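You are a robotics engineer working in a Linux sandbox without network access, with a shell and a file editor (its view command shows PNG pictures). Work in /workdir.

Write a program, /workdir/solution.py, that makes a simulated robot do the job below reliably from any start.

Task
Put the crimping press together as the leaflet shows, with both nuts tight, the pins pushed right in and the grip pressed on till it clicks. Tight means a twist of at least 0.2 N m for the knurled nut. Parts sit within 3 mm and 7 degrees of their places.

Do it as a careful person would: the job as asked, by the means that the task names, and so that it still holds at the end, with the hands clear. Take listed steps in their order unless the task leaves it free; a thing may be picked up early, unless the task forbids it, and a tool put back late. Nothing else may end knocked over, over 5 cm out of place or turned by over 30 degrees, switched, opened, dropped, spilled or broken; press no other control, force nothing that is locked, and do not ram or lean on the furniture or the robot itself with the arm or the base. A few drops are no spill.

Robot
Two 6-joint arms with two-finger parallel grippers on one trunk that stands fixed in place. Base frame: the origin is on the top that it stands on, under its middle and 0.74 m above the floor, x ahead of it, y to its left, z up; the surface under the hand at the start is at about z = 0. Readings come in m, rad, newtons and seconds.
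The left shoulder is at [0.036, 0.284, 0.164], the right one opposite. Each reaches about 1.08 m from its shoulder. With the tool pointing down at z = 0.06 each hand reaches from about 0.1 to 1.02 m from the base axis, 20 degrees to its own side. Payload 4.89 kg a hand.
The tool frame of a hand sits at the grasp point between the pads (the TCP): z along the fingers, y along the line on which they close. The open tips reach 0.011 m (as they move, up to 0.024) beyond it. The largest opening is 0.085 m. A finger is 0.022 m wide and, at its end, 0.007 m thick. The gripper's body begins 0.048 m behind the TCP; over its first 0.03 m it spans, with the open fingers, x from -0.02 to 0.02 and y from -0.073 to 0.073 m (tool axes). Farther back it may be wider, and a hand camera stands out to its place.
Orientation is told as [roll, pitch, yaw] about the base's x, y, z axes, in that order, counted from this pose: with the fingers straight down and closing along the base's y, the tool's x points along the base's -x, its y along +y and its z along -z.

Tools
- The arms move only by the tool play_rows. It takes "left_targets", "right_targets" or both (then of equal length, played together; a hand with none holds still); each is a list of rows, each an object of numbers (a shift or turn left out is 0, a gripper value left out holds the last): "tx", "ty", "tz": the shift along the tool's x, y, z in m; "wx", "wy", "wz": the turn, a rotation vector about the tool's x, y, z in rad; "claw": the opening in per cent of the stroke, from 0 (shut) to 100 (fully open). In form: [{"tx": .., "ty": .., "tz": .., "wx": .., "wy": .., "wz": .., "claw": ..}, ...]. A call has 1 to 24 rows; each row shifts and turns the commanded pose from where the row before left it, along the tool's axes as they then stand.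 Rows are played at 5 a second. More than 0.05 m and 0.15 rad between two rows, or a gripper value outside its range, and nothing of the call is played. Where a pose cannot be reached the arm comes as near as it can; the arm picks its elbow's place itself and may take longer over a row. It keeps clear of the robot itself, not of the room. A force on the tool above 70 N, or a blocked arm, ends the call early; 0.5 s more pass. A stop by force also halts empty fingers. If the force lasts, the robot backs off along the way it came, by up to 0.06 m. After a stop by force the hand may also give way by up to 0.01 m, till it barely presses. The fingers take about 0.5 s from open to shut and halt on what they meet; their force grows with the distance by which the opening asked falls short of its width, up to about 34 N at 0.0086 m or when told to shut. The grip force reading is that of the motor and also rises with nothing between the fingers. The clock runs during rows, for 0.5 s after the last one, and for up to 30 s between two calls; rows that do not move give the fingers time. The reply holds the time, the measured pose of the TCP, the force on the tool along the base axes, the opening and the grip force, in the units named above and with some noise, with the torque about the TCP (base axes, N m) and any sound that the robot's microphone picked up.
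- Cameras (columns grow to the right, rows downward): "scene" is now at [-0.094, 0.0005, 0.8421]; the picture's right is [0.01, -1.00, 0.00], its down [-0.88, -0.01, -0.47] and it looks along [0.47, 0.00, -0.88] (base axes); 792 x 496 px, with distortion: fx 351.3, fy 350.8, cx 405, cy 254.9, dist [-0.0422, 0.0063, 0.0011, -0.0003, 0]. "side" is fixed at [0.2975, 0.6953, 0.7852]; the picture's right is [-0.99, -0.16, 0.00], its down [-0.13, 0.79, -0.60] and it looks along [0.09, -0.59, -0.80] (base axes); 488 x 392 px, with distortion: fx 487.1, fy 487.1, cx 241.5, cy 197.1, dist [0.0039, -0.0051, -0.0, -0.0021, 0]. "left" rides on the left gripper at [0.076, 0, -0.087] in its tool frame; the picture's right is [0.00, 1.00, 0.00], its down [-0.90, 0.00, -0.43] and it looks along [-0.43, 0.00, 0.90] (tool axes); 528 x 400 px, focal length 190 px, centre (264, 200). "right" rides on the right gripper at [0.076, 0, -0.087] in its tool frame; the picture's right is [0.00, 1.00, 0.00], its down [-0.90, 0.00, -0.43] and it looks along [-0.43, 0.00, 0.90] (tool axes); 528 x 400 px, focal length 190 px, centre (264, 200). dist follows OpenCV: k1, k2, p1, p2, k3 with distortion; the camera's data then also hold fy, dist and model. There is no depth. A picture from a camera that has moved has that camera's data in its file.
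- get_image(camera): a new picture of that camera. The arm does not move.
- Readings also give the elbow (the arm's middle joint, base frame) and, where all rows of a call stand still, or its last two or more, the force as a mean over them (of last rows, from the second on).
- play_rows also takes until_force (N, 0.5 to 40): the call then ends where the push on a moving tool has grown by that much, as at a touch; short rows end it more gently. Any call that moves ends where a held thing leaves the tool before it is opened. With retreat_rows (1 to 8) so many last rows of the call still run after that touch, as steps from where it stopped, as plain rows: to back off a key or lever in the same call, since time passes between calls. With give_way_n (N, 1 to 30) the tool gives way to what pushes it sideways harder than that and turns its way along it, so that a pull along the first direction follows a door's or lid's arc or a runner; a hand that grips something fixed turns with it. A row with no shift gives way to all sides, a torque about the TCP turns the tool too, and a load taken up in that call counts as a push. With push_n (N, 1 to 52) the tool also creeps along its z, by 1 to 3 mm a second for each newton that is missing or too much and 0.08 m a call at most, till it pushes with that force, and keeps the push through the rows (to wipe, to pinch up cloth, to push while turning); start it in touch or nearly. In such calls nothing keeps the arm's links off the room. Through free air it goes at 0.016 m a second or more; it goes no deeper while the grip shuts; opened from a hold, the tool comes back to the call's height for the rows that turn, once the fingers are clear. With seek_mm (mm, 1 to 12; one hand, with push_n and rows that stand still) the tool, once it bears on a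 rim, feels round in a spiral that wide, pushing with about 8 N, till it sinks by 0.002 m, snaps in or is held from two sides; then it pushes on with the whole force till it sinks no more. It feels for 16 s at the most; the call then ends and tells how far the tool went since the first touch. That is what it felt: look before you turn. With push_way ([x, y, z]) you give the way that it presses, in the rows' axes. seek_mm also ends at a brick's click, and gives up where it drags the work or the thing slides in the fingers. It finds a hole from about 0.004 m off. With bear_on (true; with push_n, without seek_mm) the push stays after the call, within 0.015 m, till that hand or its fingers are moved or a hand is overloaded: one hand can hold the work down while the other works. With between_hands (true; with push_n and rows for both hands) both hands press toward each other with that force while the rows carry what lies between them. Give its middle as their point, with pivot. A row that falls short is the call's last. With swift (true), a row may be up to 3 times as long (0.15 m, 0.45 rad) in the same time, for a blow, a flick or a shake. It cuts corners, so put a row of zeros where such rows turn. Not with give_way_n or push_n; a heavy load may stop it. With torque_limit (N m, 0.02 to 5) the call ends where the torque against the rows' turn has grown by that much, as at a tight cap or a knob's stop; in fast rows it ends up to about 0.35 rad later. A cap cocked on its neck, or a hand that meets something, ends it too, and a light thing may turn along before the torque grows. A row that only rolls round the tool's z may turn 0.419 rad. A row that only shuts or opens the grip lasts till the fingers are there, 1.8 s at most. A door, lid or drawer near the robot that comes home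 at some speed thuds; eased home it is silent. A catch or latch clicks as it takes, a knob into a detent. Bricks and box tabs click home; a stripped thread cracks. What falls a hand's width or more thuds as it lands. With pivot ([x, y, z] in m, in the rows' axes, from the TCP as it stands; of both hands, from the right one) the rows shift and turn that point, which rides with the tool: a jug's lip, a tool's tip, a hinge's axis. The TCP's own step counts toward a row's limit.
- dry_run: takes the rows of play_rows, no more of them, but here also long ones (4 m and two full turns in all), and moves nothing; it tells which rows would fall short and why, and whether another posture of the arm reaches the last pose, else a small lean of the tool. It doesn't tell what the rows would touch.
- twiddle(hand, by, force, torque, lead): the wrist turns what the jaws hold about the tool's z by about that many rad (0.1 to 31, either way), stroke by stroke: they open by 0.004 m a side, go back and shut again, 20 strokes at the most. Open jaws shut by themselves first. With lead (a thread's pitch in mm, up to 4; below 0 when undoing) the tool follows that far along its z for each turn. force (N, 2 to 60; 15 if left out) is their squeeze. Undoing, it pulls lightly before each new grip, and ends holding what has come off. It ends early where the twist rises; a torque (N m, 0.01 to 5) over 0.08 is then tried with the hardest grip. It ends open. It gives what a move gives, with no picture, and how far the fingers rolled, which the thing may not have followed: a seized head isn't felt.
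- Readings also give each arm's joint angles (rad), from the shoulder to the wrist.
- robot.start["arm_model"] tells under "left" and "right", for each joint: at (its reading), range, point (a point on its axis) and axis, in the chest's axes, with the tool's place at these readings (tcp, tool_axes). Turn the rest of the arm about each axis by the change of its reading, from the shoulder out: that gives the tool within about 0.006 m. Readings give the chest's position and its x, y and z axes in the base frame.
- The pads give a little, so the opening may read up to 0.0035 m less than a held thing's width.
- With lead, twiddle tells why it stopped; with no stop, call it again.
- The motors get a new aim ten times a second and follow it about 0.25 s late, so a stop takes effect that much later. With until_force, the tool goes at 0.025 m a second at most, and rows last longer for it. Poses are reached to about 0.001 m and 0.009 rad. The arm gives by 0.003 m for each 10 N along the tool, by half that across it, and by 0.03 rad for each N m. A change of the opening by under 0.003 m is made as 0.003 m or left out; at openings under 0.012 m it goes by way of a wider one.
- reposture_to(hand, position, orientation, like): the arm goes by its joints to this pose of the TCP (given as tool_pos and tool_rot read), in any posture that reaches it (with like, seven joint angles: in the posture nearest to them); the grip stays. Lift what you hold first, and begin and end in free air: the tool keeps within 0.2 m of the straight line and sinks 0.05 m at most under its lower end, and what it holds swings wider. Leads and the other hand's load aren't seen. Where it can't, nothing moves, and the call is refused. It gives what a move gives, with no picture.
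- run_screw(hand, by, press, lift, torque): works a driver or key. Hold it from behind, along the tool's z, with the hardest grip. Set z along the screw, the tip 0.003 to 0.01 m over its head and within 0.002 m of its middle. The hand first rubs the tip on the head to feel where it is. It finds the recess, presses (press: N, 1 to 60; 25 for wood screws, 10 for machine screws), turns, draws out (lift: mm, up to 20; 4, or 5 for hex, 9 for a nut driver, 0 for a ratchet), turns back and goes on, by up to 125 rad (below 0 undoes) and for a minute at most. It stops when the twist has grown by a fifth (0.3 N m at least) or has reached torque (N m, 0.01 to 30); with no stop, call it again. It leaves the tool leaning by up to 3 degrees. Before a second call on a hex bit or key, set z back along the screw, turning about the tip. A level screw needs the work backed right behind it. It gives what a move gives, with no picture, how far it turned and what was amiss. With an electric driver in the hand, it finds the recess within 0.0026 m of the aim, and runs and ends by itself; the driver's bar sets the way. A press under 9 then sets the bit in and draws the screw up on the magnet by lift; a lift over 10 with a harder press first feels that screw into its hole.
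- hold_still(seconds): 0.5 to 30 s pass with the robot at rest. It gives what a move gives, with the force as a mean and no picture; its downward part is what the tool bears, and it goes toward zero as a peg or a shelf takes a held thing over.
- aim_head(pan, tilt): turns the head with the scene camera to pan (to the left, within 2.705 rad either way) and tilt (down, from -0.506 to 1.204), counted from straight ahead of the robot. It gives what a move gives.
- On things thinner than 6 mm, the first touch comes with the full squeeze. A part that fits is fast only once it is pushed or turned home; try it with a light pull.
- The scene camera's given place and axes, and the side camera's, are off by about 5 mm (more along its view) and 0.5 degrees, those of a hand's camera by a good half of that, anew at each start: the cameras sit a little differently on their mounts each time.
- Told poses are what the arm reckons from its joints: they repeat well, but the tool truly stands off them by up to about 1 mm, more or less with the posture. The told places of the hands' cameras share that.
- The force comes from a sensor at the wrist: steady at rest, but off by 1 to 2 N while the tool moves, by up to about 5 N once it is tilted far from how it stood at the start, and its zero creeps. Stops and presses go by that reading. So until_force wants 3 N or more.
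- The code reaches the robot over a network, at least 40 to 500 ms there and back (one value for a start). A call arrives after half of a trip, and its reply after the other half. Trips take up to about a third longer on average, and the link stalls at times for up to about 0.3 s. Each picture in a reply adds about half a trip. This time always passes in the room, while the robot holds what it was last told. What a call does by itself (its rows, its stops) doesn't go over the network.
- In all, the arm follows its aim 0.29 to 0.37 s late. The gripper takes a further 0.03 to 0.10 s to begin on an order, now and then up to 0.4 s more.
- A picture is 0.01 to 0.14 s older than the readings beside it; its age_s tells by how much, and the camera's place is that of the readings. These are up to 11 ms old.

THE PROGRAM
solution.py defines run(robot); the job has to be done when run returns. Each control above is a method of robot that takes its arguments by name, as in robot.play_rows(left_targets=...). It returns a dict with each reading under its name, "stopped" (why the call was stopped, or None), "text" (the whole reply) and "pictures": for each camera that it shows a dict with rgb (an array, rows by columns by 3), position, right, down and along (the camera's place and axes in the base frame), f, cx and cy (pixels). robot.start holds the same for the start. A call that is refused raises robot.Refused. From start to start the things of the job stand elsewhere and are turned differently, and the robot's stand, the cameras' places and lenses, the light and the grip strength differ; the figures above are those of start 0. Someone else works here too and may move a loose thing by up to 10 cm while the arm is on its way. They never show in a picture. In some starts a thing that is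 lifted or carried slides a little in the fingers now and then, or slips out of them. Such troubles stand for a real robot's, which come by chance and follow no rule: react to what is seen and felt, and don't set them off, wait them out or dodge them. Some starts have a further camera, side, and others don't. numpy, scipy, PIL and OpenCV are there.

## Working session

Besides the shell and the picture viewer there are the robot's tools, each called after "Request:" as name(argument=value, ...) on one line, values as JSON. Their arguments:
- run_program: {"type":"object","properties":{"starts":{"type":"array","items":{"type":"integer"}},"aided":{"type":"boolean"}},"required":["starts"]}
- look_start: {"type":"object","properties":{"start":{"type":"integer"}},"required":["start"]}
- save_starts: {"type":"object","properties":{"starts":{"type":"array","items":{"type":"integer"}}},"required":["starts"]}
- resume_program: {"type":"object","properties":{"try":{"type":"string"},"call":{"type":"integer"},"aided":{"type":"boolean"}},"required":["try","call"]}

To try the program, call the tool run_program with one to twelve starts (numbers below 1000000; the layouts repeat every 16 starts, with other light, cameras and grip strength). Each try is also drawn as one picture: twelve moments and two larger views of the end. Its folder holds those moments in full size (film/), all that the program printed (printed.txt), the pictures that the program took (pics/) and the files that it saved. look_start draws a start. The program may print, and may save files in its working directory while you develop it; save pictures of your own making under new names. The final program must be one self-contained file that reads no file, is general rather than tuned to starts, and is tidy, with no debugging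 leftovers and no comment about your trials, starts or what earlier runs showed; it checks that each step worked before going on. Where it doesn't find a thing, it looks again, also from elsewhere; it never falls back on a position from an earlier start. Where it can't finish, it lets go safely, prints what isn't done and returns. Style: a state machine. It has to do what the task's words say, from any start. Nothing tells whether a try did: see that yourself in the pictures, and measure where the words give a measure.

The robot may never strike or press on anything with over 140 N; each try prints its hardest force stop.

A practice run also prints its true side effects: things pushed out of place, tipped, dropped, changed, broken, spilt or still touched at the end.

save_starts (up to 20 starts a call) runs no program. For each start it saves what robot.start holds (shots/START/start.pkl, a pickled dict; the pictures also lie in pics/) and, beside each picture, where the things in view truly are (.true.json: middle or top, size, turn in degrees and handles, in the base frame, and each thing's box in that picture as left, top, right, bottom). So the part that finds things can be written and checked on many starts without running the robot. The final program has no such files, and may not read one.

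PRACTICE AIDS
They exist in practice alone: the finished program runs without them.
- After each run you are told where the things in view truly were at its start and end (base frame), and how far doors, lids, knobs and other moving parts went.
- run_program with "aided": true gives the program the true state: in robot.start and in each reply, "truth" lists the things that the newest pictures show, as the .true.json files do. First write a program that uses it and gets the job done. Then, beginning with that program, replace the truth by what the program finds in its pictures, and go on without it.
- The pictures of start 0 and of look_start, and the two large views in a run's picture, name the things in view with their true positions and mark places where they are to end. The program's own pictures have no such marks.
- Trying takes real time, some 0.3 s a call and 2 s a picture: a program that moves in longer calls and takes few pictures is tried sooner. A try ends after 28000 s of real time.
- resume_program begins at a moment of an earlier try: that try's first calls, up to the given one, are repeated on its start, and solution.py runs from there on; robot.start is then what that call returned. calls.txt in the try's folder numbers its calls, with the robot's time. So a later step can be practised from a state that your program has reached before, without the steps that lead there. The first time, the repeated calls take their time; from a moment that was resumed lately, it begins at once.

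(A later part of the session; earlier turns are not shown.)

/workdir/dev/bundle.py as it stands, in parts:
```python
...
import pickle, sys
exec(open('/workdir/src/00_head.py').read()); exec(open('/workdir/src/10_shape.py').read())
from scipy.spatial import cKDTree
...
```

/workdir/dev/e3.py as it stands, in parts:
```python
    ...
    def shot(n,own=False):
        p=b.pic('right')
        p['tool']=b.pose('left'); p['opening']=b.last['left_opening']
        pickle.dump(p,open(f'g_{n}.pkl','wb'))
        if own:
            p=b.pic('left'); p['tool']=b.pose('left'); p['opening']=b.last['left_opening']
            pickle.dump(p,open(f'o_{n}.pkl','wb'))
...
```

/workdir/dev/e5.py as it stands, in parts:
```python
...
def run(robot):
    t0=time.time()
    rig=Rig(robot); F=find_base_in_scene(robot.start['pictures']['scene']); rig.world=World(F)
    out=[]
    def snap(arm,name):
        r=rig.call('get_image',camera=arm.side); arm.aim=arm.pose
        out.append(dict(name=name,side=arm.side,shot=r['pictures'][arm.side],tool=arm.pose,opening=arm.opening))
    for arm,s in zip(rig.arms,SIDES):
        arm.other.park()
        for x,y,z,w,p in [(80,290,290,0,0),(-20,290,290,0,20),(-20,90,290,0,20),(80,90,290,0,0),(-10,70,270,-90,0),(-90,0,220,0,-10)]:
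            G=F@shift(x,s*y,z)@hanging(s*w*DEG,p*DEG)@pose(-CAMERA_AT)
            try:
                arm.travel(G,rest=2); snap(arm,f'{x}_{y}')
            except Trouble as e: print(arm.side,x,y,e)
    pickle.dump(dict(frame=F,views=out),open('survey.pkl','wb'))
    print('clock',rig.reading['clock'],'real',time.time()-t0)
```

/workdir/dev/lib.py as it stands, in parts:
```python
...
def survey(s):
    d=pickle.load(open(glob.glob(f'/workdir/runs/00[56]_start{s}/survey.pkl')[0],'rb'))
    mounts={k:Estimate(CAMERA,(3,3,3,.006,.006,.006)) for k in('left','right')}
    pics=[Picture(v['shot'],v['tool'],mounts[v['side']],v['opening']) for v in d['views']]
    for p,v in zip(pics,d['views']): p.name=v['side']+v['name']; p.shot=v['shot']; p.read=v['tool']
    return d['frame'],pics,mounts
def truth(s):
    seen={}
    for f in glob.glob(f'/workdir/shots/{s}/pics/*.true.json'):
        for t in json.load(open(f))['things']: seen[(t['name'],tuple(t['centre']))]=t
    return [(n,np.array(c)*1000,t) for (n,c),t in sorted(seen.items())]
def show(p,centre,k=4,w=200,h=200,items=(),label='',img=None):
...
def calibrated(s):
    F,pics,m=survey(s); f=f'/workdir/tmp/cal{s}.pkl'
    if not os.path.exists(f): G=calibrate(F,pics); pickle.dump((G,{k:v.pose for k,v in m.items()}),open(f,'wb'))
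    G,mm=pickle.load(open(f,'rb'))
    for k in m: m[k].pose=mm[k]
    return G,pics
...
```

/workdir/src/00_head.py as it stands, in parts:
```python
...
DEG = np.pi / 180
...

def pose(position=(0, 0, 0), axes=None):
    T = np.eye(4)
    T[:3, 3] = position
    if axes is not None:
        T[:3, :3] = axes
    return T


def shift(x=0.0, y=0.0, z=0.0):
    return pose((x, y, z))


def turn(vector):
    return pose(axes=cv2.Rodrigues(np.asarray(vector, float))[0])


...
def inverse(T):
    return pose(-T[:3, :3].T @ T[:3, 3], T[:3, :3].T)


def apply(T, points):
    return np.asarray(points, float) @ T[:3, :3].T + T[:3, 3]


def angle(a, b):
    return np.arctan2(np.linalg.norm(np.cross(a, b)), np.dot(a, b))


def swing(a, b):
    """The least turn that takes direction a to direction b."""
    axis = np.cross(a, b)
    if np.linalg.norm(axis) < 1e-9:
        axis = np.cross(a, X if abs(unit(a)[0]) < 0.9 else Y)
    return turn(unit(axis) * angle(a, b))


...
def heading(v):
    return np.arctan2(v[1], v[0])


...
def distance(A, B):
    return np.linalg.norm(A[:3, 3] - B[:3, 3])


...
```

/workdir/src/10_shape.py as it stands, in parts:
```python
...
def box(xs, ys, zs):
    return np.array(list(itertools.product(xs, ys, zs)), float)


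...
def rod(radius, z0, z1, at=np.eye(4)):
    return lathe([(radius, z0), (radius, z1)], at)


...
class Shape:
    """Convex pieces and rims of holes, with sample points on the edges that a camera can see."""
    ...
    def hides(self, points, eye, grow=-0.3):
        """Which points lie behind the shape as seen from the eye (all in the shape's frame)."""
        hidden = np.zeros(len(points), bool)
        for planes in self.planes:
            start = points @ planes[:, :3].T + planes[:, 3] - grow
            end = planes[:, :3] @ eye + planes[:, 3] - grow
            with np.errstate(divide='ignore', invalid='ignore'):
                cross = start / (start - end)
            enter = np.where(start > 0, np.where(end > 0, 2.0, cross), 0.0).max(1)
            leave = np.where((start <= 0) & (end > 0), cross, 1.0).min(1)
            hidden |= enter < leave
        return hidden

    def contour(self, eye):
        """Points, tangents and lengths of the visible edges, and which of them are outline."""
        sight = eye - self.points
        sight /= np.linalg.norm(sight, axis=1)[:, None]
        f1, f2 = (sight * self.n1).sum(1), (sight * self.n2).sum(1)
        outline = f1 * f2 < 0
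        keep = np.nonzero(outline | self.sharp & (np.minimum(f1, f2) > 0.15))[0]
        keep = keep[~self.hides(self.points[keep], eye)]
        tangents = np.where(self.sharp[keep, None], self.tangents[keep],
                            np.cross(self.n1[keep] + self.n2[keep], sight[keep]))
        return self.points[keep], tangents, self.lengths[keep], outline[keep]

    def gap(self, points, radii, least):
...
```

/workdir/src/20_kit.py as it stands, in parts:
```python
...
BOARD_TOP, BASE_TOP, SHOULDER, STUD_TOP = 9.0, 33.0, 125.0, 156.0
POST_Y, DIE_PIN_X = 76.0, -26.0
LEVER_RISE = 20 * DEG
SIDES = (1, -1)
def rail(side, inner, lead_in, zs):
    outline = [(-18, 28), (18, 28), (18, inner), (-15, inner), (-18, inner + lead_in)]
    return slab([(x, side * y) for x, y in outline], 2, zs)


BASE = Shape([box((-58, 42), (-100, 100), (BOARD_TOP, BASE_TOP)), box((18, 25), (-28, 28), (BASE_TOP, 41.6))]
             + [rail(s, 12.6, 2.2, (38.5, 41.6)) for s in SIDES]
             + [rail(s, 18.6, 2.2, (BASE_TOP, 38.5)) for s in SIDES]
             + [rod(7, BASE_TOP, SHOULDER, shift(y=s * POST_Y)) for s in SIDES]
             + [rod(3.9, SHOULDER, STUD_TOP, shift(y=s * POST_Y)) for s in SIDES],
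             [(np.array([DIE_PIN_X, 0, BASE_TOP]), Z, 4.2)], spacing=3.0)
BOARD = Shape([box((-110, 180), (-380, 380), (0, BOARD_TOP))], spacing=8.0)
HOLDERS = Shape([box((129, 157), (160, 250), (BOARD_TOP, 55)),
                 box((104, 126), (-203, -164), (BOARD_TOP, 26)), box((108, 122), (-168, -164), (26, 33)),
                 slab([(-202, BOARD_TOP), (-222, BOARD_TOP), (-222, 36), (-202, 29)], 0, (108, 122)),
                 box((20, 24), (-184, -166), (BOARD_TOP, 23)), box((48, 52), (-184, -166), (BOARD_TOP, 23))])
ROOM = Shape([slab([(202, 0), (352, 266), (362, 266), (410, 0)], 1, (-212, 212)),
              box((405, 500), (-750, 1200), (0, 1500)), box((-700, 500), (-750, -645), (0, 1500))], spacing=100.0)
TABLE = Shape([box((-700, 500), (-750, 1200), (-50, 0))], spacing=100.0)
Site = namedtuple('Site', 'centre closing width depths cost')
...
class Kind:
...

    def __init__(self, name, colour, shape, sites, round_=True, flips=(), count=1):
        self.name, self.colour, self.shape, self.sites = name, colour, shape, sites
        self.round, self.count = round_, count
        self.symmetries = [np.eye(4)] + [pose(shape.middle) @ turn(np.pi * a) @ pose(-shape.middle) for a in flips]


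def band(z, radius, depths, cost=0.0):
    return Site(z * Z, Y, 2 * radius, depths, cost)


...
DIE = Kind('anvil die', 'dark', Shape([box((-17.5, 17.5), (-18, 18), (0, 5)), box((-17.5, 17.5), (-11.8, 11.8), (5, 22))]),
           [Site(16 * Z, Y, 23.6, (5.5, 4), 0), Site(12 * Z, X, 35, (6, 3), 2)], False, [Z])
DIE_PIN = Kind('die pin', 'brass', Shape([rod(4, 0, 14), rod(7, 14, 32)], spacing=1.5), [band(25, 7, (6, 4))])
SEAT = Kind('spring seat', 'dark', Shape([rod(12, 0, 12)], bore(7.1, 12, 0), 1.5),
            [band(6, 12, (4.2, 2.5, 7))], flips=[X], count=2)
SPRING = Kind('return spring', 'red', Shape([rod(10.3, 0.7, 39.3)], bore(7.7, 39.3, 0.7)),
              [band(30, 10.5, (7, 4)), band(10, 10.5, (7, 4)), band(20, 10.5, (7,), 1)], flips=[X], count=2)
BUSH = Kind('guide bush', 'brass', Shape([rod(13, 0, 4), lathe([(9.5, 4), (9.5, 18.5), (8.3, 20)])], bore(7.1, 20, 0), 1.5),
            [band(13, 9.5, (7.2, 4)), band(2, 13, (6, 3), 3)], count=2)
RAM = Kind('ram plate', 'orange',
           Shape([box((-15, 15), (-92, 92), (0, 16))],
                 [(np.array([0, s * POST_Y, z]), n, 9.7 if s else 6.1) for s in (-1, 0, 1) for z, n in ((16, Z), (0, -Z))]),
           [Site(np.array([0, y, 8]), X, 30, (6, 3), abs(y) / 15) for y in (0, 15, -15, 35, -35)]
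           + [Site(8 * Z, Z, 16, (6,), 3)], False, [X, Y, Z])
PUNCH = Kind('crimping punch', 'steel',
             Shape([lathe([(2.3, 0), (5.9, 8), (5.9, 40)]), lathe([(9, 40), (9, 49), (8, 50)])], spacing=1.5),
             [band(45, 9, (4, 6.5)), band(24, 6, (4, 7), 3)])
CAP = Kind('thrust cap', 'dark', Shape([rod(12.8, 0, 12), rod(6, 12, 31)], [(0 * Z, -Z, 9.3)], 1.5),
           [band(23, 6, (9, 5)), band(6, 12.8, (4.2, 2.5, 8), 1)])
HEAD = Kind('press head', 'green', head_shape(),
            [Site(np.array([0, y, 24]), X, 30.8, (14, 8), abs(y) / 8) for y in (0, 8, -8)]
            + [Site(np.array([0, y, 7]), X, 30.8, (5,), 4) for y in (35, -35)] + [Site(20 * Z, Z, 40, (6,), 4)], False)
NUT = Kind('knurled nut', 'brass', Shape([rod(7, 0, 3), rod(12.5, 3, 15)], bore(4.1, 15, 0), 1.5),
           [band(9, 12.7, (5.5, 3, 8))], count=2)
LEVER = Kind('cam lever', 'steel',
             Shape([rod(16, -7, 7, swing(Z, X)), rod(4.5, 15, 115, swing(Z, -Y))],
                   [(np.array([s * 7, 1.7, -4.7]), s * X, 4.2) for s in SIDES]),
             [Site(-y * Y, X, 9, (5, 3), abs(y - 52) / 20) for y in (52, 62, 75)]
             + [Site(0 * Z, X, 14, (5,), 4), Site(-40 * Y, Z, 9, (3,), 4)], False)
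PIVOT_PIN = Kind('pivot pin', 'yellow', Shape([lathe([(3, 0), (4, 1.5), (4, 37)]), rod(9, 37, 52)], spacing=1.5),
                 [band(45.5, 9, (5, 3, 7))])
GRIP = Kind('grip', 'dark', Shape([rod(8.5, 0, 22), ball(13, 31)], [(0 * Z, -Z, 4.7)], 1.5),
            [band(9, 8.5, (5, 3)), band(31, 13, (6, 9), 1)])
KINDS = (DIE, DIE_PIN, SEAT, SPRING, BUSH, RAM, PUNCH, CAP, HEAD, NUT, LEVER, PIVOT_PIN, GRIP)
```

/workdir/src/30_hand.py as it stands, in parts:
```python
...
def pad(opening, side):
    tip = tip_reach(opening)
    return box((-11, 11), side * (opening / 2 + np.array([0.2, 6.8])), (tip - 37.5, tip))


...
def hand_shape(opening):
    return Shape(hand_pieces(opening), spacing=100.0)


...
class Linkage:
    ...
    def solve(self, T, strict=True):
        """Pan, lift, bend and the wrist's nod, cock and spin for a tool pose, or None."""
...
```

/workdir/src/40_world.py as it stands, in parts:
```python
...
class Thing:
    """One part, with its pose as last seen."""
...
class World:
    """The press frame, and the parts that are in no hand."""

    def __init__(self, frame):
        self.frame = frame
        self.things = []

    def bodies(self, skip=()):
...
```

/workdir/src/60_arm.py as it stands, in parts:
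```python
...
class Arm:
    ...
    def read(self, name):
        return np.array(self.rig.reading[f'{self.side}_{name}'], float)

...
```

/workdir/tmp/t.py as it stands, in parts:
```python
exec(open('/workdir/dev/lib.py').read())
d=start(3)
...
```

View /workdir/tmp/a.png

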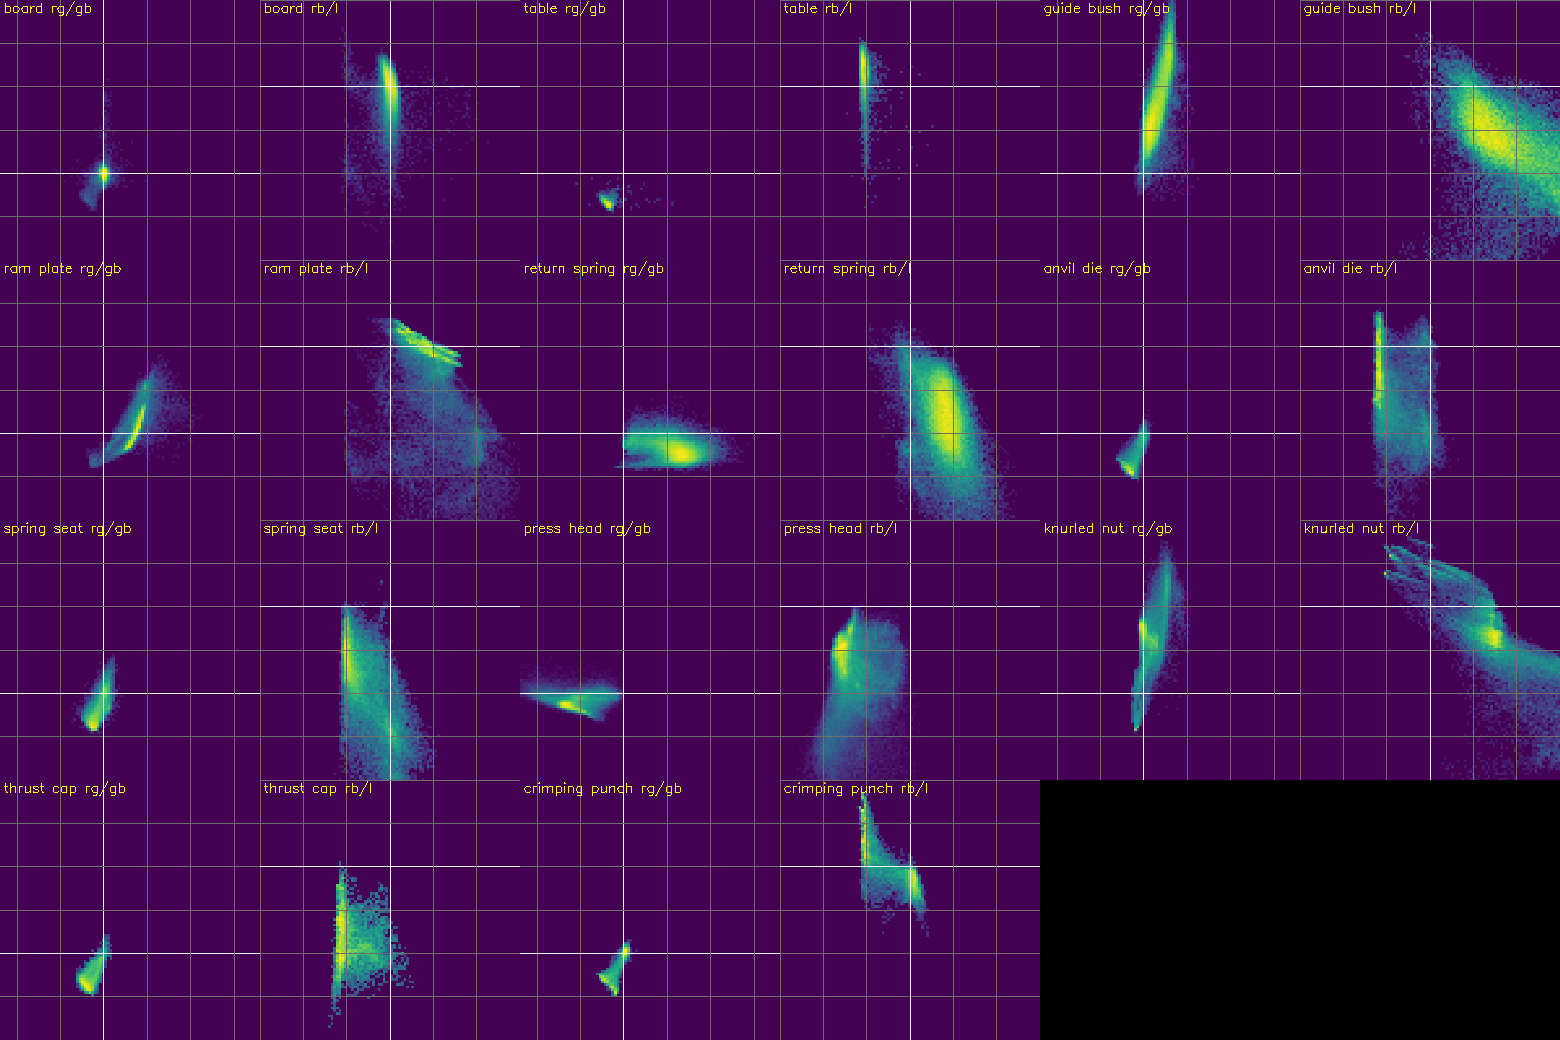

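```bash
cd /workdir && cat > src/50_picture.py <<'E'


# ---------------------------------------------------------------- pictures

def ramp(value, low, high):
    return np.clip((value - low) / (high - low), 0, 1)


def sample(image, pixels):
    """The image's values at an array of pixels."""
    flat = np.float32(pixels).reshape(-1, pixels.shape[-2], 2)
    return cv2.remap(image, flat, None, cv2.INTER_LINEAR).reshape(pixels.shape[:-1] + image.shape[2:])


def colour_cues(rgb):
    """For each colour of the kit, a map from 0 to 1 of where the picture has it."""
    r, g, b = cv2.split(np.log(cv2.GaussianBlur(np.float32(rgb), (0, 0), 0.7) + 6))
    light = (r + 2 * g + b) / 4
    around = cv2.morphologyEx(cv2.resize(light, None, fx=0.25, fy=0.25, interpolation=cv2.INTER_AREA),
                              cv2.MORPH_CLOSE, np.ones((15, 15), np.uint8))
    shade = cv2.resize(around, light.shape[::-1]) - light
    red = ramp(r - g - 0.25 * np.maximum(g - b - 0.4, 0), 0.28, 0.42)
    green = ramp(g - r, 0.22, 0.4) * ramp(g - b, 0, 0.08)
    brass = ramp(g - b, 0.56, 0.76) * (1 - red)
    plain = (1 - red) * (1 - green) * (1 - brass)
    return {'red': red, 'green': green, 'brass': brass, 'dark': plain * ramp(shade, 0.4, 0.85),
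            'grey': plain * ramp(r - b, 0.36, 0.2)}


class Estimate:
    """A pose that fits may change, with the spread that it is known to beforehand.

    Changes are counted as shift and turn along the axes, and about the origin, of the frame `about`.
    """

    def __init__(self, T, spread=None, about=None):
        self.pose, self.spread = T, spread
        self.about = T if about is None else about
        self.moved = np.zeros(6)

    def change(self, step):
        new = self.about @ pose(step[:3]) @ turn(step[3:])
        self.pose, self.about = new @ inverse(self.about) @ self.pose, pose(new[:3, 3], self.about[:3, :3])
        self.moved += step


class Picture:
    """A picture from a hand's camera, with the hand as it stood."""

    def __init__(self, shot, tool, mount, opening):
        self.rgb, self.tool, self.mount, self.opening = shot['rgb'], tool, mount, opening
        self.f, self.middle = shot['f'], np.array([shot['cx'], shot['cy']]) - 0.5
        self.size = np.array(self.rgb.shape[1::-1])
        self.bodies = [(hand_shape(round(opening)), tool)]
        smooth = cv2.GaussianBlur(np.sqrt(self.rgb / np.float32(255)), (0, 0), 0.7)
        self.slopes = [cv2.Sobel(smooth, -1, *order) / 8 for order in ((1, 0), (0, 1))]

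    @property
    def pose(self):
        return self.tool @ self.mount.pose

    @functools.cached_property
    def cues(self):
        cues = colour_cues(self.rgb)
        grey = cues.pop('grey') * cv2.erode(self.cover(self.wood), np.ones((5, 5), np.uint8))
        edges = np.tanh(np.sqrt(sum(slope ** 2 for slope in self.slopes).sum(2)) / 0.05)
        return {**cues, 'dark': np.maximum(cues['dark'], 0.7 * grey), 'steel': np.maximum(grey, edges)}

    def project(self, local):
        """Pixels of points given in the camera's frame."""
        return self.middle + self.f * local[..., :2] / np.maximum(local[..., 2:], 1)

    def pixels(self, points):
        return self.project(apply(inverse(self.pose), points))

    def cover(self, bodies):
        """A mask of the pixels that the bodies cover."""
        mask = np.zeros(self.size[::-1], np.uint8)
        for shape, T in bodies:
            for corners in shape.pieces:
                local = apply(inverse(self.pose) @ T, corners)
                front, back = local[local[:, 2] > 10], local[local[:, 2] <= 10, None]
                if len(front):
                    cuts = front + (back - front) * (front[:, 2:] - 10) / (front[:, 2:] - back[..., 2:])
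                    outline = self.project(np.vstack([front, cuts.reshape(-1, 3)]))
                    cv2.fillConvexPoly(mask, cv2.convexHull(np.int32(outline.round())), 1)
        return mask

    def shows(self, points, bodies):
        """Which points lie in the picture and behind none of the bodies."""
        eye = self.pose[:3, 3]
        shown = (abs(self.pixels(points) - self.size / 2) < self.size / 2 - 3).all(1)
        ranges = np.linalg.norm(points - eye, axis=1)
        rays = (points - eye) / ranges[:, None]
        for shape, T in self.bodies + list(bodies):
            offset = apply(T, shape.middle) - eye
            along = np.clip(rays @ offset, 0, ranges)
            near = shown & (offset @ offset - 2 * along * (rays @ offset) + along ** 2 < (shape.radius + 1) ** 2)
            if near.any():
                back = inverse(T)
                shown[near] = ~shape.hides(apply(back, points[near] - 2.5 * rays[near]), apply(back, eye), 0.5)
        return shown

    def steepness(self, pixels, normals):
        """How strongly the picture changes across the normals."""
        across = sum(sample(slope, pixels) * np.float32(normals[..., k, None]) for k, slope in enumerate(self.slopes))
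        return np.sqrt(np.einsum('...k,...k', across, across))


class Sighting:
    """The edges that a shape should show in a picture, in the pose carrier @ estimate.pose.

    The bodies may hide it; with None, not even the hand does.
    """

    def __init__(self, picture, shape, estimate, bodies=(), carrier=np.eye(4), weight=1.0):
        self.picture, self.shape, self.estimate = picture, shape, estimate
        self.bodies, self.carrier, self.weight = bodies, carrier, weight

    def edges(self):
        """Edge points in the camera's frame, their pixels, outward normals and lengths there, and which are outline."""
        picture, T = self.picture, self.carrier @ self.estimate.pose
        seen = inverse(picture.pose) @ T
        points, tangents, lengths, outline = self.shape.contour(inverse(seen)[:3, 3])
        if self.bodies is not None and len(points):
            shown = picture.shows(apply(T, points), self.bodies)
            points, tangents, lengths, outline = (values[shown] for values in (points, tangents, lengths, outline))
        local = apply(seen, points)
        pixels = picture.project(local)
        along = picture.project(apply(seen, points + 0.01 * tangents)) - pixels
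        stretch = np.linalg.norm(along, axis=1) + 1e-9
        normals = along[:, ::-1] * (-1, 1) / stretch[:, None]
        return local, pixels, normals, np.minimum(lengths * stretch / 0.01, 4), outline

    def support(self, shifts, colour=None, every=1):
        """For each shift of the shape, the evidence for it in the picture; and the length of its edges."""
        local, _, normals, lengths, outline = (values[::every] for values in self.edges())
        if len(local) < 3:
            return np.zeros(len(shifts)), 0.0
        picture = self.picture
        pixels = picture.project(local + (shifts @ (inverse(picture.pose) @ self.carrier)[:3, :3].T)[:, None])
        steep, aside = picture.steepness(pixels, normals), picture.steepness(pixels, normals[:, ::-1] * (-1, 1))
        evidence = np.tanh((steep - 0.8 * aside) / (0.025 if colour == 'steel' else 0.04)) - 0.25
        if colour not in (None, 'steel'):
            inside, outside = (sample(picture.cues[colour], pixels + side * normals) for side in (-1.6, 1.6))
            evidence += 0.5 * outline * (inside - outside) + 0.4 * (inside - 0.7)
        return every * evidence @ lengths, every * lengths.sum()

    def matches(self, reach):
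        """Offsets to the picture's nearest edges, their weights, and how they answer to the estimate and the mount."""
        local, pixels, normals, lengths, _ = self.edges()
        if len(local) < 3:
            return None
        picture = self.picture
        steps = np.linspace(-reach, reach, 17 if reach < 5 else 33)
        steep = picture.steepness(pixels[:, None] + steps[:, None] * normals[:, None], normals[:, None])
        before, here, after = steep[:, :-2], steep[:, 1:-1], steep[:, 2:]
        merit = np.where((here >= before) & (here > after), np.sqrt(here) * np.exp(-(steps[1:-1] / reach) ** 2), 0)
        peak = steps[1:-1][merit.argmax(1)]
        low, top, high = picture.steepness(pixels + (peak + np.c_[[-0.7, 0, 0.7]])[..., None] * normals, normals)
        offsets = peak + 0.7 * np.clip(0.5 * (low - high) / np.minimum(low - 2 * top + high, -1e-9), -0.7, 0.7)
        weights = self.weight * lengths * (merit.max(1) > 0) * ramp(top, 0.008, 0.04) / 4
        pull = np.c_[normals, -(normals * local[:, :2]).sum(1) / local[:, 2]] * (picture.f / local[:, 2:])
        answers = []
        for frame in (inverse(picture.pose) @ self.carrier @ self.estimate.about,
                      inverse(picture.mount.pose) @ picture.mount.about):
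            answers.append(np.c_[pull @ frame[:3, :3], np.cross(local - frame[:3, 3], pull) @ frame[:3, :3]])
        return offsets, weights, answers[0], -answers[1]


def adjust(sightings, estimates, reaches=(4, 3, 2, 2)):
    """Change the estimates so that the edges of the sightings meet those in the pictures."""
    stiffness = np.concatenate([np.array(e.spread, float) ** -2 for e in estimates])
    for reach in reaches:
        rows = [np.zeros((0, 2 + len(stiffness)))]
        for sighting in sightings:
            found = sighting.matches(reach)
            if found:
                offsets, weights, by_pose, by_mount = found
                rows.append(np.column_stack([offsets, weights] + [
                    by_pose * (e is sighting.estimate) + by_mount * (e is sighting.picture.mount) for e in estimates]))
        offsets, weights, J = np.split(np.vstack(rows), (1, 2), axis=1)
        moved, step = np.concatenate([e.moved for e in estimates]), np.zeros(len(stiffness))
        for tolerance in np.array([1, 0.6, 0.4, 0.3, 0.25]) * reach:
            w = weights / (1 + ((offsets - J @ step[:, None]) / tolerance) ** 2) / 0.5 ** 2
            step = np.linalg.solve(J.T @ (J * w) + np.diag(stiffness), (J * w).T @ offsets[:, 0] - stiffness * moved)
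        for estimate, part in zip(estimates, step.reshape(-1, 6)):
            estimate.change(part)


def lattice(step, *spans):
    """Shifts along x, y and z, each up to its span either way."""
    return np.stack(np.meshgrid(*[step * np.arange(-(s // step), s // step + 1) for s in spans]), -1).reshape(-1, 3)


def evidence_for(sightings, shifts=np.zeros((1, 3)), colour=None, every=1):
    """The summed evidence for each shift, and the summed length of the edges."""
    found = [s.support(shifts, colour, every) for s in sightings]
    return sum((f[0] for f in found), np.zeros(len(shifts))), sum(f[1] for f in found)
E
cat > src/55_find.py <<'E'


# ---------------------------------------------------------------- finding the kit and its parts

CELL = 3.0
PLAN = np.stack(np.mgrid[-60:750:CELL, -660:660:CELL, :1], -1)[:, :, 0]


def bar_peaks(plan, length, width, yaws, count):
    """The places where a bar of that size fits a plan view best: (share of it filled, pose) pairs."""
    half = int(np.hypot(length, width) / 2 / CELL) + 5
    around = CELL * np.stack(np.mgrid[-half:half + 1, -half:half + 1, :1], -1)[:, :, 0]
    scores = []
    for yaw in yaws:
        x, y, _ = np.moveaxis(apply(turn(-yaw * Z), around), 2, 0)
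        outside = np.maximum(abs(x) - length / 2, abs(y) - width / 2)
        inner, rim = outside < 0, (outside > 4) & (outside < 14)
        scores.append(cv2.filter2D(np.float32(plan), -1, inner / inner.sum() - 0.7 * rim / rim.sum(),
                                   borderType=cv2.BORDER_CONSTANT))
    best, peaks = np.max(scores, 0), []
    for _ in range(count):
        i, j = np.unravel_index(best.argmax(), best.shape)
        peaks.append((best[i, j], pose(PLAN[i, j]) @ turn(yaws[np.argmax([s[i, j] for s in scores])] * Z)))
        cv2.circle(best, (int(j), int(i)), int(max(18, length / 3) / CELL), -1, -1)
    return peaks


def find_base(shot):
    """The press frame, to about a centimetre, from the green of the base in the head camera's picture; or None."""
    local = (PLAN + BASE_TOP * Z - 1000 * shot['position']) @ np.stack([shot['right'], shot['down'], shot['along']], 1)
    lens = np.array([[shot['f'], 0, shot['cx']], [0, shot.get('fy', shot['f']), shot['cy']], [0, 0, 1]])
    pixels = cv2.projectPoints(local.reshape(-1, 3), np.zeros(3), np.zeros(3), lens, shot.get('dist'))[0]
    green = sample(colour_cues(shot['rgb'])['green'], pixels.reshape(*PLAN.shape[:2], 2)) * (local[..., 2] > 0)
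    share, T = bar_peaks(green, 104, 200, np.arange(-60, 61, 2) * DEG, 1)[0]
    return T @ shift(x=10) if share > 0.4 else None


def calibrate(frame, pictures):
    """Fit the press frame and the cameras' mounts to the base, the board and each hand's own finger pads."""
    mounts, pads = list({id(p.mount): p.mount for p in pictures}.values()), []
    for mount in mounts:
        own = [p for p in pictures if p.mount is mount]
        fingers, shifts = Shape([pad(own[0].opening, s) for s in SIDES]), lattice(1.5, 9, 9, 12)
        pads += [Sighting(p, fingers, Estimate(np.eye(4)), None, p.tool) for p in own]
        offset = shifts[evidence_for(pads[-len(own):], shifts, every=4)[0].argmax()]
        mount.change(np.r_[-offset @ mount.about[:3, :3], 0, 0, 0])
    guesses, shifts = [frame @ turn(yaw * DEG * Z) for yaw in (-2, 0, 2)], lattice(2.5, 26, 26, 0)
    scores = np.array([evidence_for([Sighting(p, BASE, Estimate(T)) for p in pictures], shifts, every=7)[0] for T in guesses])
    k, j = np.unravel_index(scores.argmax(), scores.shape)
    base = Estimate(pose(shifts[j]) @ guesses[k], (10, 10, 0.3, 1e-3, 1e-3, 0.1))
    sightings = [Sighting(p, BASE, base) for p in pictures]
    board = [Sighting(p, BOARD, base, [(BASE, base.pose)], weight=0.3) for p in pictures]
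    adjust(sightings + board + pads, [base] + mounts, (5, 4, 3, 2, 2))
    evidence, length = evidence_for(sightings)
    return base.pose if evidence[0] > 0.1 * length else None


Guess = namedtuple('Guess', 'evidence share kind pose')
FLAT, FREE = (5, 5, 0.4, 0.004, 0.004, 0.3), (5, 5, 4, 0.25, 0.25, 0.3)


class Finder:
    """Finds parts in a set of pictures."""

    def __init__(self, world, pictures):
        self.world, self.pictures = world, pictures
        for picture in pictures:
            picture.wood = [(BOARD, world.frame)]

    def views_of(self, centre, skip, count=4):
        """The nearest pictures that show a place, each with the bodies that may stand in the way."""
        bodies = self.world.bodies([TABLE, *skip])
        around, views = centre + lattice(8, 8, 8, 0), []
        for p in sorted(self.pictures, key=lambda p: np.linalg.norm(p.pose[:3, 3] - centre)):
            if len(views) < count and p.shows(around, bodies).mean() > 0.5:
                views.append(p)
        return views, bodies

    def spots(self, kind, count):
        """Where the pictures agree on something of that kind's colour and size that is not yet accounted for."""
        low, high = kind.shape.corners.min(0), kind.shape.corners.max(0)
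        length = (high - low).max()
        ground = self.world.ground(PLAN)
        heights = (8, 25, 46) if kind is PUNCH else (12,)
        votes, weights = np.zeros((2, len(heights)) + ground.shape)
        for p in self.pictures:
            known = p.cover(p.bodies + self.world.bodies([TABLE, BOARD, BASE]) + [(POSTS, self.world.frame)])
            open_ = 1 - np.float32(cv2.dilate(known, np.ones((5, 5), np.uint8)))
            cue = p.cues[kind.colour] * (1 - p.cover([(BASE, self.world.frame)]) if kind.colour in ('green', 'steel') else 1)
            for k, height in enumerate(heights):
                local = apply(inverse(p.pose), PLAN + (ground + height)[..., None] * Z)
                pixels = p.project(local)
                weight = sample(open_, pixels) * (250 / np.linalg.norm(local, axis=2)) ** 3
                votes[k] += weight * sample(np.float32(cue), pixels)
                weights[k] += weight
        plans = votes / (weights + 0.12) * self.world.is_open(PLAN)
        if length > 100:
            return [T for share, T in bar_peaks(plans[0], length, 30 if kind.colour != 'steel' else 14,
                                                np.arange(0, 180, 3) * DEG, 2) if share > 0.1]
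        return [T for share, T in bar_peaks(np.mean(plans, 0) + np.max(plans, 0), 17, 17, [0], count) if share > 0.2]

    def rest_poses(self, kind, spot):
        """The ways in which a part may lie with its middle over a spot: (pose, spread) pairs."""
        shape, centre = kind.shape, spot[:3, 3]
        outward, gap = self.world.board_edge(centre)
        found = []
        for down, period in kind.downs:
            level = swing(down, -Z)
            if shape.radius > 60:
                long_axis = heading(level[:3, :3] @ Y)
                yaws = heading(spot[:3, 0]) - long_axis + np.add.outer(np.arange(0, period, np.pi), [-0.04, 0, 0.04]).ravel()
            else:
                yaws = np.arange(0, period, 18 * DEG) if period else [0.0]
            leans = (0, 18, 36) if gap < 18 and abs(down[2]) > 0.9 and shape.radius < 60 else (0,)
            for yaw, lean in itertools.product(yaws, leans):
                T = pose(centre) @ turn(np.cross(Z, outward) * lean * DEG) @ turn(yaw * Z) @ level @ pose(-shape.middle)
                if lean or gap > 18:
                    found.append((self.world.dropped(shape, T), FREE if lean else FLAT))
                else:
                    found += [(shift(z=z - apply(T, shape.corners)[:, 2].min()) @ T, FLAT) for z in (0, BOARD_TOP)]
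        return found

    def refine(self, kind, T, spread, views, bodies):
        estimate = Estimate(T, spread, pose(apply(T, kind.shape.middle)))
        sightings = [Sighting(p, kind.shape, estimate, bodies) for p in views]
        adjust(sightings, [estimate], (3, 2, 2) if spread is FLAT else (5, 4, 3, 2, 2))
        evidence, length = evidence_for(sightings, colour=kind.colour)
        doubt = 0.03 * (spread is FREE) + 0.02 * min(max(abs(self.world.gap_to_rest(kind, estimate.pose)) - 1.5, 0), 10)
        return Guess(evidence[0] - doubt * length, evidence[0] / (length + 30) - doubt, kind, estimate.pose)

    def identify(self, kind, guesses, skip=(), span=8):
        """The best pose for a kind among guesses that lie close together."""
        views, bodies = self.views_of(apply(guesses[0][0], kind.shape.middle), skip)
        if not views:
            return Guess(0, 0, kind, guesses[0][0])
        shifts, ranked = lattice(2, span, span, 0), []
        for T, spread in guesses:
            sightings = [Sighting(p, kind.shape, Estimate(T), None) for p in views[:3]]
            evidence = evidence_for(sightings, shifts, kind.colour, 2)[0]
            ranked.append((-evidence.max(), len(ranked), pose(shifts[evidence.argmax()]) @ T, spread))
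        best = max(self.refine(kind, T, spread, views, bodies) for _, _, T, spread in sorted(ranked)[:4])
        return max(best, self.refine(kind, best.pose, FREE, views, bodies), key=lambda guess: guess.evidence)

    def search(self, kinds):
        """Add the parts of these kinds that the world lacks and that the pictures show."""
        world = self.world
        for kind in [k for k in kinds if k.home is not None and world.lacks(k)]:
            guess = self.identify(kind, [(world.frame @ kind.home, FLAT)], span=2)
            if guess.share > kind.sure:
                world.things.append(Thing(kind, guess.pose))
        for group in SEARCH_ORDER:
            wanted = [k for k in group if k in kinds and world.lacks(k)]
            if not wanted:
                continue
            count = sum(map(world.lacks, wanted)) + (7 if PUNCH in wanted else 2)
            guesses = [self.identify(kind, self.rest_poses(kind, spot), span=14 if kind.shape.radius > 60 else 8)
                       for spot in self.spots(wanted[0], count) for kind in wanted]
            self.log = getattr(self, 'log', []) + guesses
            for guess in sorted(guesses, key=lambda guess: -guess.evidence):
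                thing = Thing(guess.kind, guess.pose)
                if guess.share > guess.kind.sure and world.lacks(guess.kind) and not world.overlaps(thing):
                    world.things.append(thing)
E
python3 - <<'E'
p='/workdir/src/55_find.py'; s=open(p).read()
s=s.replace("best = max(self.refine(kind, T, spread, views, bodies) for _, _, T, spread in sorted(ranked)[:4])\n        return max(best, self.refine(kind, best.pose, FREE, views, bodies), key=lambda guess: guess.evidence)",
"best = strongest(self.refine(kind, T, spread, views, bodies) for _, _, T, spread in sorted(ranked)[:4])\n        return strongest([best, self.refine(kind, best.pose, FREE, views, bodies)])")
s=s.replace("class Finder:","def strongest(guesses):\n    return max(guesses, key=lambda guess: guess.evidence)\n\n\nclass Finder:")
open(p,'w').write(s)
p='/workdir/src/10_shape.py'; s=open(p).read()
s=s.replace('''        tangents = np.where(self.sharp[keep, None], self.tangents[keep],
                            np.cross(self.n1[keep] + self.n2[keep], sight[keep]))
        return self.points[keep], tangents, self.lengths[keep], outline[keep]
''','''        tangents, smooth = self.tangents[keep], ~self.sharp[keep]
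        flat = cross(sight[keep], self.n1[keep] + self.n2[keep])
        along = (tangents * flat).sum(1)
        tangents = np.where(smooth[:, None], flat / 2, tangents * np.where(along < 0, -1, 1)[:, None])
        return self.points[keep], tangents, self.lengths[keep] * np.where(smooth, abs(along) / 2, 1), outline[keep]
''')
s=s.replace('''        for planes in self.planes:
            start = points @ planes[:, :3].T + planes[:, 3] - grow
            end = planes[:, :3] @ eye + planes[:, 3] - grow
            with np.errstate(divide='ignore', invalid='ignore'):
                cross = start / (start - end)
            enter = np.where(start > 0, np.where(end > 0, 2.0, cross), 0.0).max(1)
            leave = np.where((start <= 0) & (end > 0), cross, 1.0).min(1)
            hidden |= enter < leave
        return hidden
''','''        for planes in self.planes:
            start = planes[:, :3] @ points.T + (planes[:, 3:] - grow)
            end = planes[:, :3] @ eye + planes[:, 3] - grow
            rise, facing = start / -(abs(end[:, None]) + 1e-9), end > 0
            hidden |= -rise[~facing].min(0, initial=0) < rise[facing].min(0, initial=np.inf)
        return hidden
''')
open(p,'w').write(s)
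p='/workdir/src/00_head.py'; s=open(p).read()
s=s.replace('''def pose(position''','''def cross(a, b):
    return a[..., [1, 2, 0]] * b[..., [2, 0, 1]] - a[..., [2, 0, 1]] * b[..., [1, 2, 0]]


def pose(position''')
s=s.replace("np.cross(","cross(")
open(p,'w').write(s)
p='/workdir/src/20_kit.py'; s=open(p).read()
s=s.replace('''BASE = Shape([box((-58, 42), (-100, 100), (BOARD_TOP, BASE_TOP)), box((18, 25), (-28, 28), (BASE_TOP, 41.6))]
             + [rail(s, 12.6, 2.2, (38.5, 41.6)) for s in SIDES]
             + [rail(s, 18.6, 2.2, (BASE_TOP, 38.5)) for s in SIDES]
             + [rod(7, BASE_TOP, SHOULDER, shift(y=s * POST_Y)) for s in SIDES]
             + [rod(3.9, SHOULDER, STUD_TOP, shift(y=s * POST_Y)) for s in SIDES],
''','''POSTS = Shape([box((18, 25), (-28, 28), (BASE_TOP, 41.6))]
              + [rail(s, 12.6, 2.2, (38.5, 41.6)) for s in SIDES]
              + [rail(s, 18.6, 2.2, (BASE_TOP, 38.5)) for s in SIDES]
              + [rod(7, BASE_TOP, SHOULDER, shift(y=s * POST_Y)) for s in SIDES]
              + [rod(3.9, SHOULDER, STUD_TOP, shift(y=s * POST_Y)) for s in SIDES], spacing=3.0)
BASE = Shape([box((-58, 42), (-100, 100), (BOARD_TOP, BASE_TOP))] + POSTS.pieces,
''')
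s=s.replace('''    def __init__(self, name, colour, shape, sites, round_=True, flips=(), count=1):
        self.name, self.colour, self.shape, self.sites = name, colour, shape, sites
        self.round, self.count = round_, count
        self.symmetries = [np.eye(4)] + [pose(shape.middle) @ turn(np.pi * a) @ pose(-shape.middle) for a in flips]
''','''    def __init__(self, name, colour, shape, sites, lies_on, round_=True, flips=(), count=1, home=None):
        self.name, self.colour, self.shape, self.sites = name, colour, shape, sites
        self.round, self.count, self.home = round_, count, home
        self.symmetries = [np.eye(4)] + [pose(shape.middle) @ turn(np.pi * a) @ pose(-shape.middle) for a in flips]
        self.sure = 0.08 if colour == 'steel' else 0.15
        self.downs = [self.resting_side(side) for side in lies_on]

    def resting_side(self, side):
        """The way down when the part lies on that side, and the turn after which it looks the same again."""
        faces = ConvexHull(self.shape.corners - self.shape.middle).equations
        down = max(faces[faces[:, :3] @ side > 0.9], key=lambda face: face[3])[:3]
        if self.round and abs(down[2]) > 0.99:
            return down, 0
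        return down, np.pi if any(S[:3, :3] @ down @ down > 0.9 for S in self.symmetries[1:]) or (
            self.round and len(self.symmetries) > 1) else 2 * np.pi
''')
s=s.replace("Site(12 * Z, X, 35, (6, 3), 2)], False, [Z])","Site(12 * Z, X, 35, (6, 3), 2)], [-Z, Z, X, Y], False, [Z])")
s=s.replace("[band(25, 7, (6, 4))])","[band(25, 7, (6, 4))],\n               [X, Z, -Z], home=shift(143, 180, 41))")
s=s.replace("[band(6, 12, (4.2, 2.5, 7))], flips","[band(6, 12, (4.2, 2.5, 7))], [-Z, X], flips")
s=s.replace("band(20, 10.5, (7,), 1)], flips","band(20, 10.5, (7,), 1)], [-Z, X], flips")
s=s.replace("band(2, 13, (6, 3), 3)], count","band(2, 13, (6, 3), 3)], [-Z, Z, X], count")
s=s.replace("(6,), 3)], False, [X, Y, Z])","(6,), 3)], [-Z, X], False, [X, Y, Z])")
s=s.replace("band(24, 6, (4, 7), 3)])","band(24, 6, (4, 7), 3)], [-Z, Z, X])")
s=s.replace("(4.2, 2.5, 8), 1)])","(4.2, 2.5, 8), 1)], [-Z, Z, X])")
s=s.replace("(6,), 4)], False)","(6,), 4)],\n            [-Z, X, -X], False)")
s=s.replace("(5.5, 3, 8))], count","(5.5, 3, 8))], [-Z, Z, X], count")
s=s.replace("(3,), 4)], False)","(3,), 4)], [X, -X], False,\n             home=shift(115, -185, 29) @ turn(-LEVER_RISE * X))")
s=s.replace("[band(45.5, 9, (5, 3, 7))])","[band(45.5, 9, (5, 3, 7))], [X, Z], home=shift(56, -175, 25) @ swing(Z, -X))")
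s=s.replace("(6, 9), 1)])","(6, 9), 1)], [-Z, X])")
s=s.replace("'orange'","'red'").replace("'yellow'","'brass'")
s+="SEARCH_ORDER = ([RAM], [HEAD], [SPRING], [BUSH, NUT, DIE_PIN, PIVOT_PIN], [DIE, SEAT, CAP, GRIP], [LEVER], [PUNCH])\n"
open(p,'w').write(s)
p='/workdir/src/40_world.py'; s=open(p).read()
s=s.replace('''    def __init__(self, frame):
        self.frame = frame
        self.things = []
''','''    def __init__(self, frame, feet):
        self.frame, self.feet = frame, feet
        self.things, self.in_hand = [], []

    def lacks(self, kind):
        return kind.count - sum(t.kind is kind for t in self.things + self.in_hand)
''')
s+='''
    def ground(self, points):
        """The height of the table, the board or the base under the points."""
        local = apply(inverse(self.frame), points)[..., :2]
        on = [((local > low[:2]) & (local < high[:2])).all(-1) for low, high in (BASE.bounds[0], BOARD.bounds[0])]
        return np.select(on, (BASE_TOP, BOARD_TOP), 0.0)

    def is_open(self, points):
        """Which points lie over the table, and not under the robot or the leaflet."""
        x, y, _ = np.moveaxis(apply(inverse(self.frame), points), -1, 0)
        beside = np.min([np.linalg.norm((points - foot)[..., :2], axis=-1) for foot in self.feet], 0) > 80
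        return beside & (x < 400) & (abs(y) < 640) & ((x < 200) | (abs(y) > 215))

    def board_edge(self, point):
        """The outward direction of the board's nearest edge, and the distance from it."""
        local, (low, high) = apply(inverse(self.frame), point), BOARD.bounds[0]
        beyond = np.r_[(local - high)[:2], (low - local)[:2]]
        return self.frame[:3, :3] @ (X, Y, -X, -Y)[beyond.argmax()], abs(beyond.max())

    def dropped(self, shape, T):
        """The pose let down on to the ground."""
        skin = apply(T, shape.skin)
        return shift(z=(self.ground(skin) - skin[:, 2]).max()) @ T

    def gap_to_rest(self, kind, T):
        """How far a part floats over the fixtures (above 0) or is sunk in them; 0 in its holder."""
        if kind.home is not None and distance(T, self.frame @ kind.home) < 15:
            return 0.0
        skin = apply(T, kind.shape.skin)
        return self.gap(np.c_[skin, np.zeros(len(skin))], self.things)

    def overlaps(self, thing):
        inner = thing.centre + 0.7 * (apply(thing.pose, thing.shape.skin[::3]) - thing.centre)
        return self.gap(np.c_[inner, np.zeros(len(inner))], (BASE, BOARD, HOLDERS, ROOM, TABLE)) < 0
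'''
open(p,'w').write(s)
E
sed -i 's/np\.cross(/cross(/g' src/*.py
cat > tmp/t5.py <<'E'
exec(open('dev/lib.py').read())
FEET=[np.array(v,float) for v in([60,420,0],[60,-420,0],[-15,0,0])]
for s in map(int,sys.argv[1:] or range(16)):
    G,pics=calibrated(s); t=time.time()
    w=World(G,FEET); f=Finder(w,pics); f.search(KINDS); dt=time.time()-t
    out=[]; used=set()
    def sh(th):
        g=[g for g in f.log if g.pose is th.pose]; return '%.2f'%g[0].share if g else 'h'
    for n,c,t in truth(s):
        cand=[(np.linalg.norm(th.centre-c),i) for i,th in enumerate(w.things) if th.kind.name==n]
        if not cand or min(cand)[0]>12: out.append(f'MISSED {n} {c}'); continue
        e,i=min(cand); th=w.things[i]; used.add(i); tilt=angle(th.pose[:3,2],Z)/DEG
        if len(th.kind.symmetries)>1 and th.kind is not DIE: tilt=min(tilt,180-tilt)
        bad=e>2.5 or (abs(tilt-t['tilt'])>8 and th.kind is not LEVER)
        if bad or (sh(th)!='h' and float(sh(th))<0.3): out.append(f"{n} e={e:.1f} tilt {tilt:.0f}/{t['tilt']} sh {sh(th)}")
    for i,th in enumerate(w.things):
        if i not in used: out.append(f'+{th.kind.name} {th.centre.round()} t{angle(th.pose[:3,2],Z)/DEG:.0f} sh {sh(th)}')
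    print(s,'%.0fs'%dt,'; '.join(out),flush=True)
    pickle.dump(([(t.kind.name,t.pose) for t in w.things],[(g.evidence,g.share,g.kind.name,g.pose) for g in f.log]),open(f'tmp/found{s}.pkl','wb'))
E
python3 - <<'E'
exec(open('/workdir/dev/lib.py').read())
for k in KINDS: print(k.name,[(d.round(2),round(p/DEG)) for d,p in k.downs])
F,pics,m=survey(0)
S=Sighting(pics[0],SEAT.shape,Estimate(pose((400,300,9))),None); l,u,n,le,o=S.edges(); print('outward',np.mean(((u-u.mean(0))*n).sum(1)[o]>0))
for i in range(16):
    F=find_base(start(i)['pictures']['scene']); print(F[:2,3].round(),round(heading(F[:3,0])/DEG),end='; ')
E
```

```text
anvil die [(array([-0., -0., -1.]), 180), (array([-0., -0.,  1.]), 180), (array([ 1., -0., -0.]), 360), (array([-0.  ,  0.94,  0.34]), 360)]
die pin [(array([ 0.99, -0.11,  0.  ]), 360), (array([ 0., -0.,  1.]), 0), (array([-0.,  0., -1.]), 0)]
spring seat [(array([ 0.,  0., -1.]), 0), (array([ 0.94, -0.33,  0.  ]), 180)]
return spring [(array([ 0.,  0., -1.]), 0), (array([ 0.99,  0.11, -0.  ]), 180)]
guide bush [(array([ 0.,  0., -1.]), 0), (array([ 0., -0.,  1.]), 0), (array([0.97, 0.11, 0.23]), 360)]
ram plate [(array([-0., -0., -1.]), 180), (array([ 1., -0., -0.]), 180)]
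crimping punch [(array([ 0.,  0., -1.]), 0), (array([-0.,  0.,  1.]), 0), (array([ 0.99, -0.11, -0.1 ]), 360)]
thrust cap [(array([ 0.,  0., -1.]), 0), (array([ 0., -0.,  1.]), 0), (array([ 0.94, -0.11,  0.34]), 360)]
press head [(array([-0., -0., -1.]), 360), (array([1., 0., 0.]), 360), (array([-1., -0., -0.]), 360)]
knurled nut [(array([ 0.,  0., -1.]), 0), (array([ 0., -0.,  1.]), 0), (array([ 0.94, -0.33,  0.  ]), 360)]
cam lever [(array([ 1.  , -0.03, -0.  ]), 360), (array([-1.  , -0.03,  0.  ]), 360)]
pivot pin [(array([ 0.98, -0.11, -0.14]), 360), (array([ 0., -0.,  1.]), 0)]
grip [(array([-0.,  0., -1.]), 0), (array([ 0.98, -0.13, -0.15]), 360)]
outward 1.0
[310.  36.] 2; [319. -66.] 2; [319. -66.] -2; [322. -63.] 0; [277. -63.] -2; [316.  33.] -2; [334. -69.] 2; [328. -69.] 2; [331. -60.] 2; [316. -15.] -2; [ 331. -120.] -2; [322. -57.] 2; [313. -54.] 2; [325. -69.] 2; [319.  39.] 2; [319.  33.] -2; 
```

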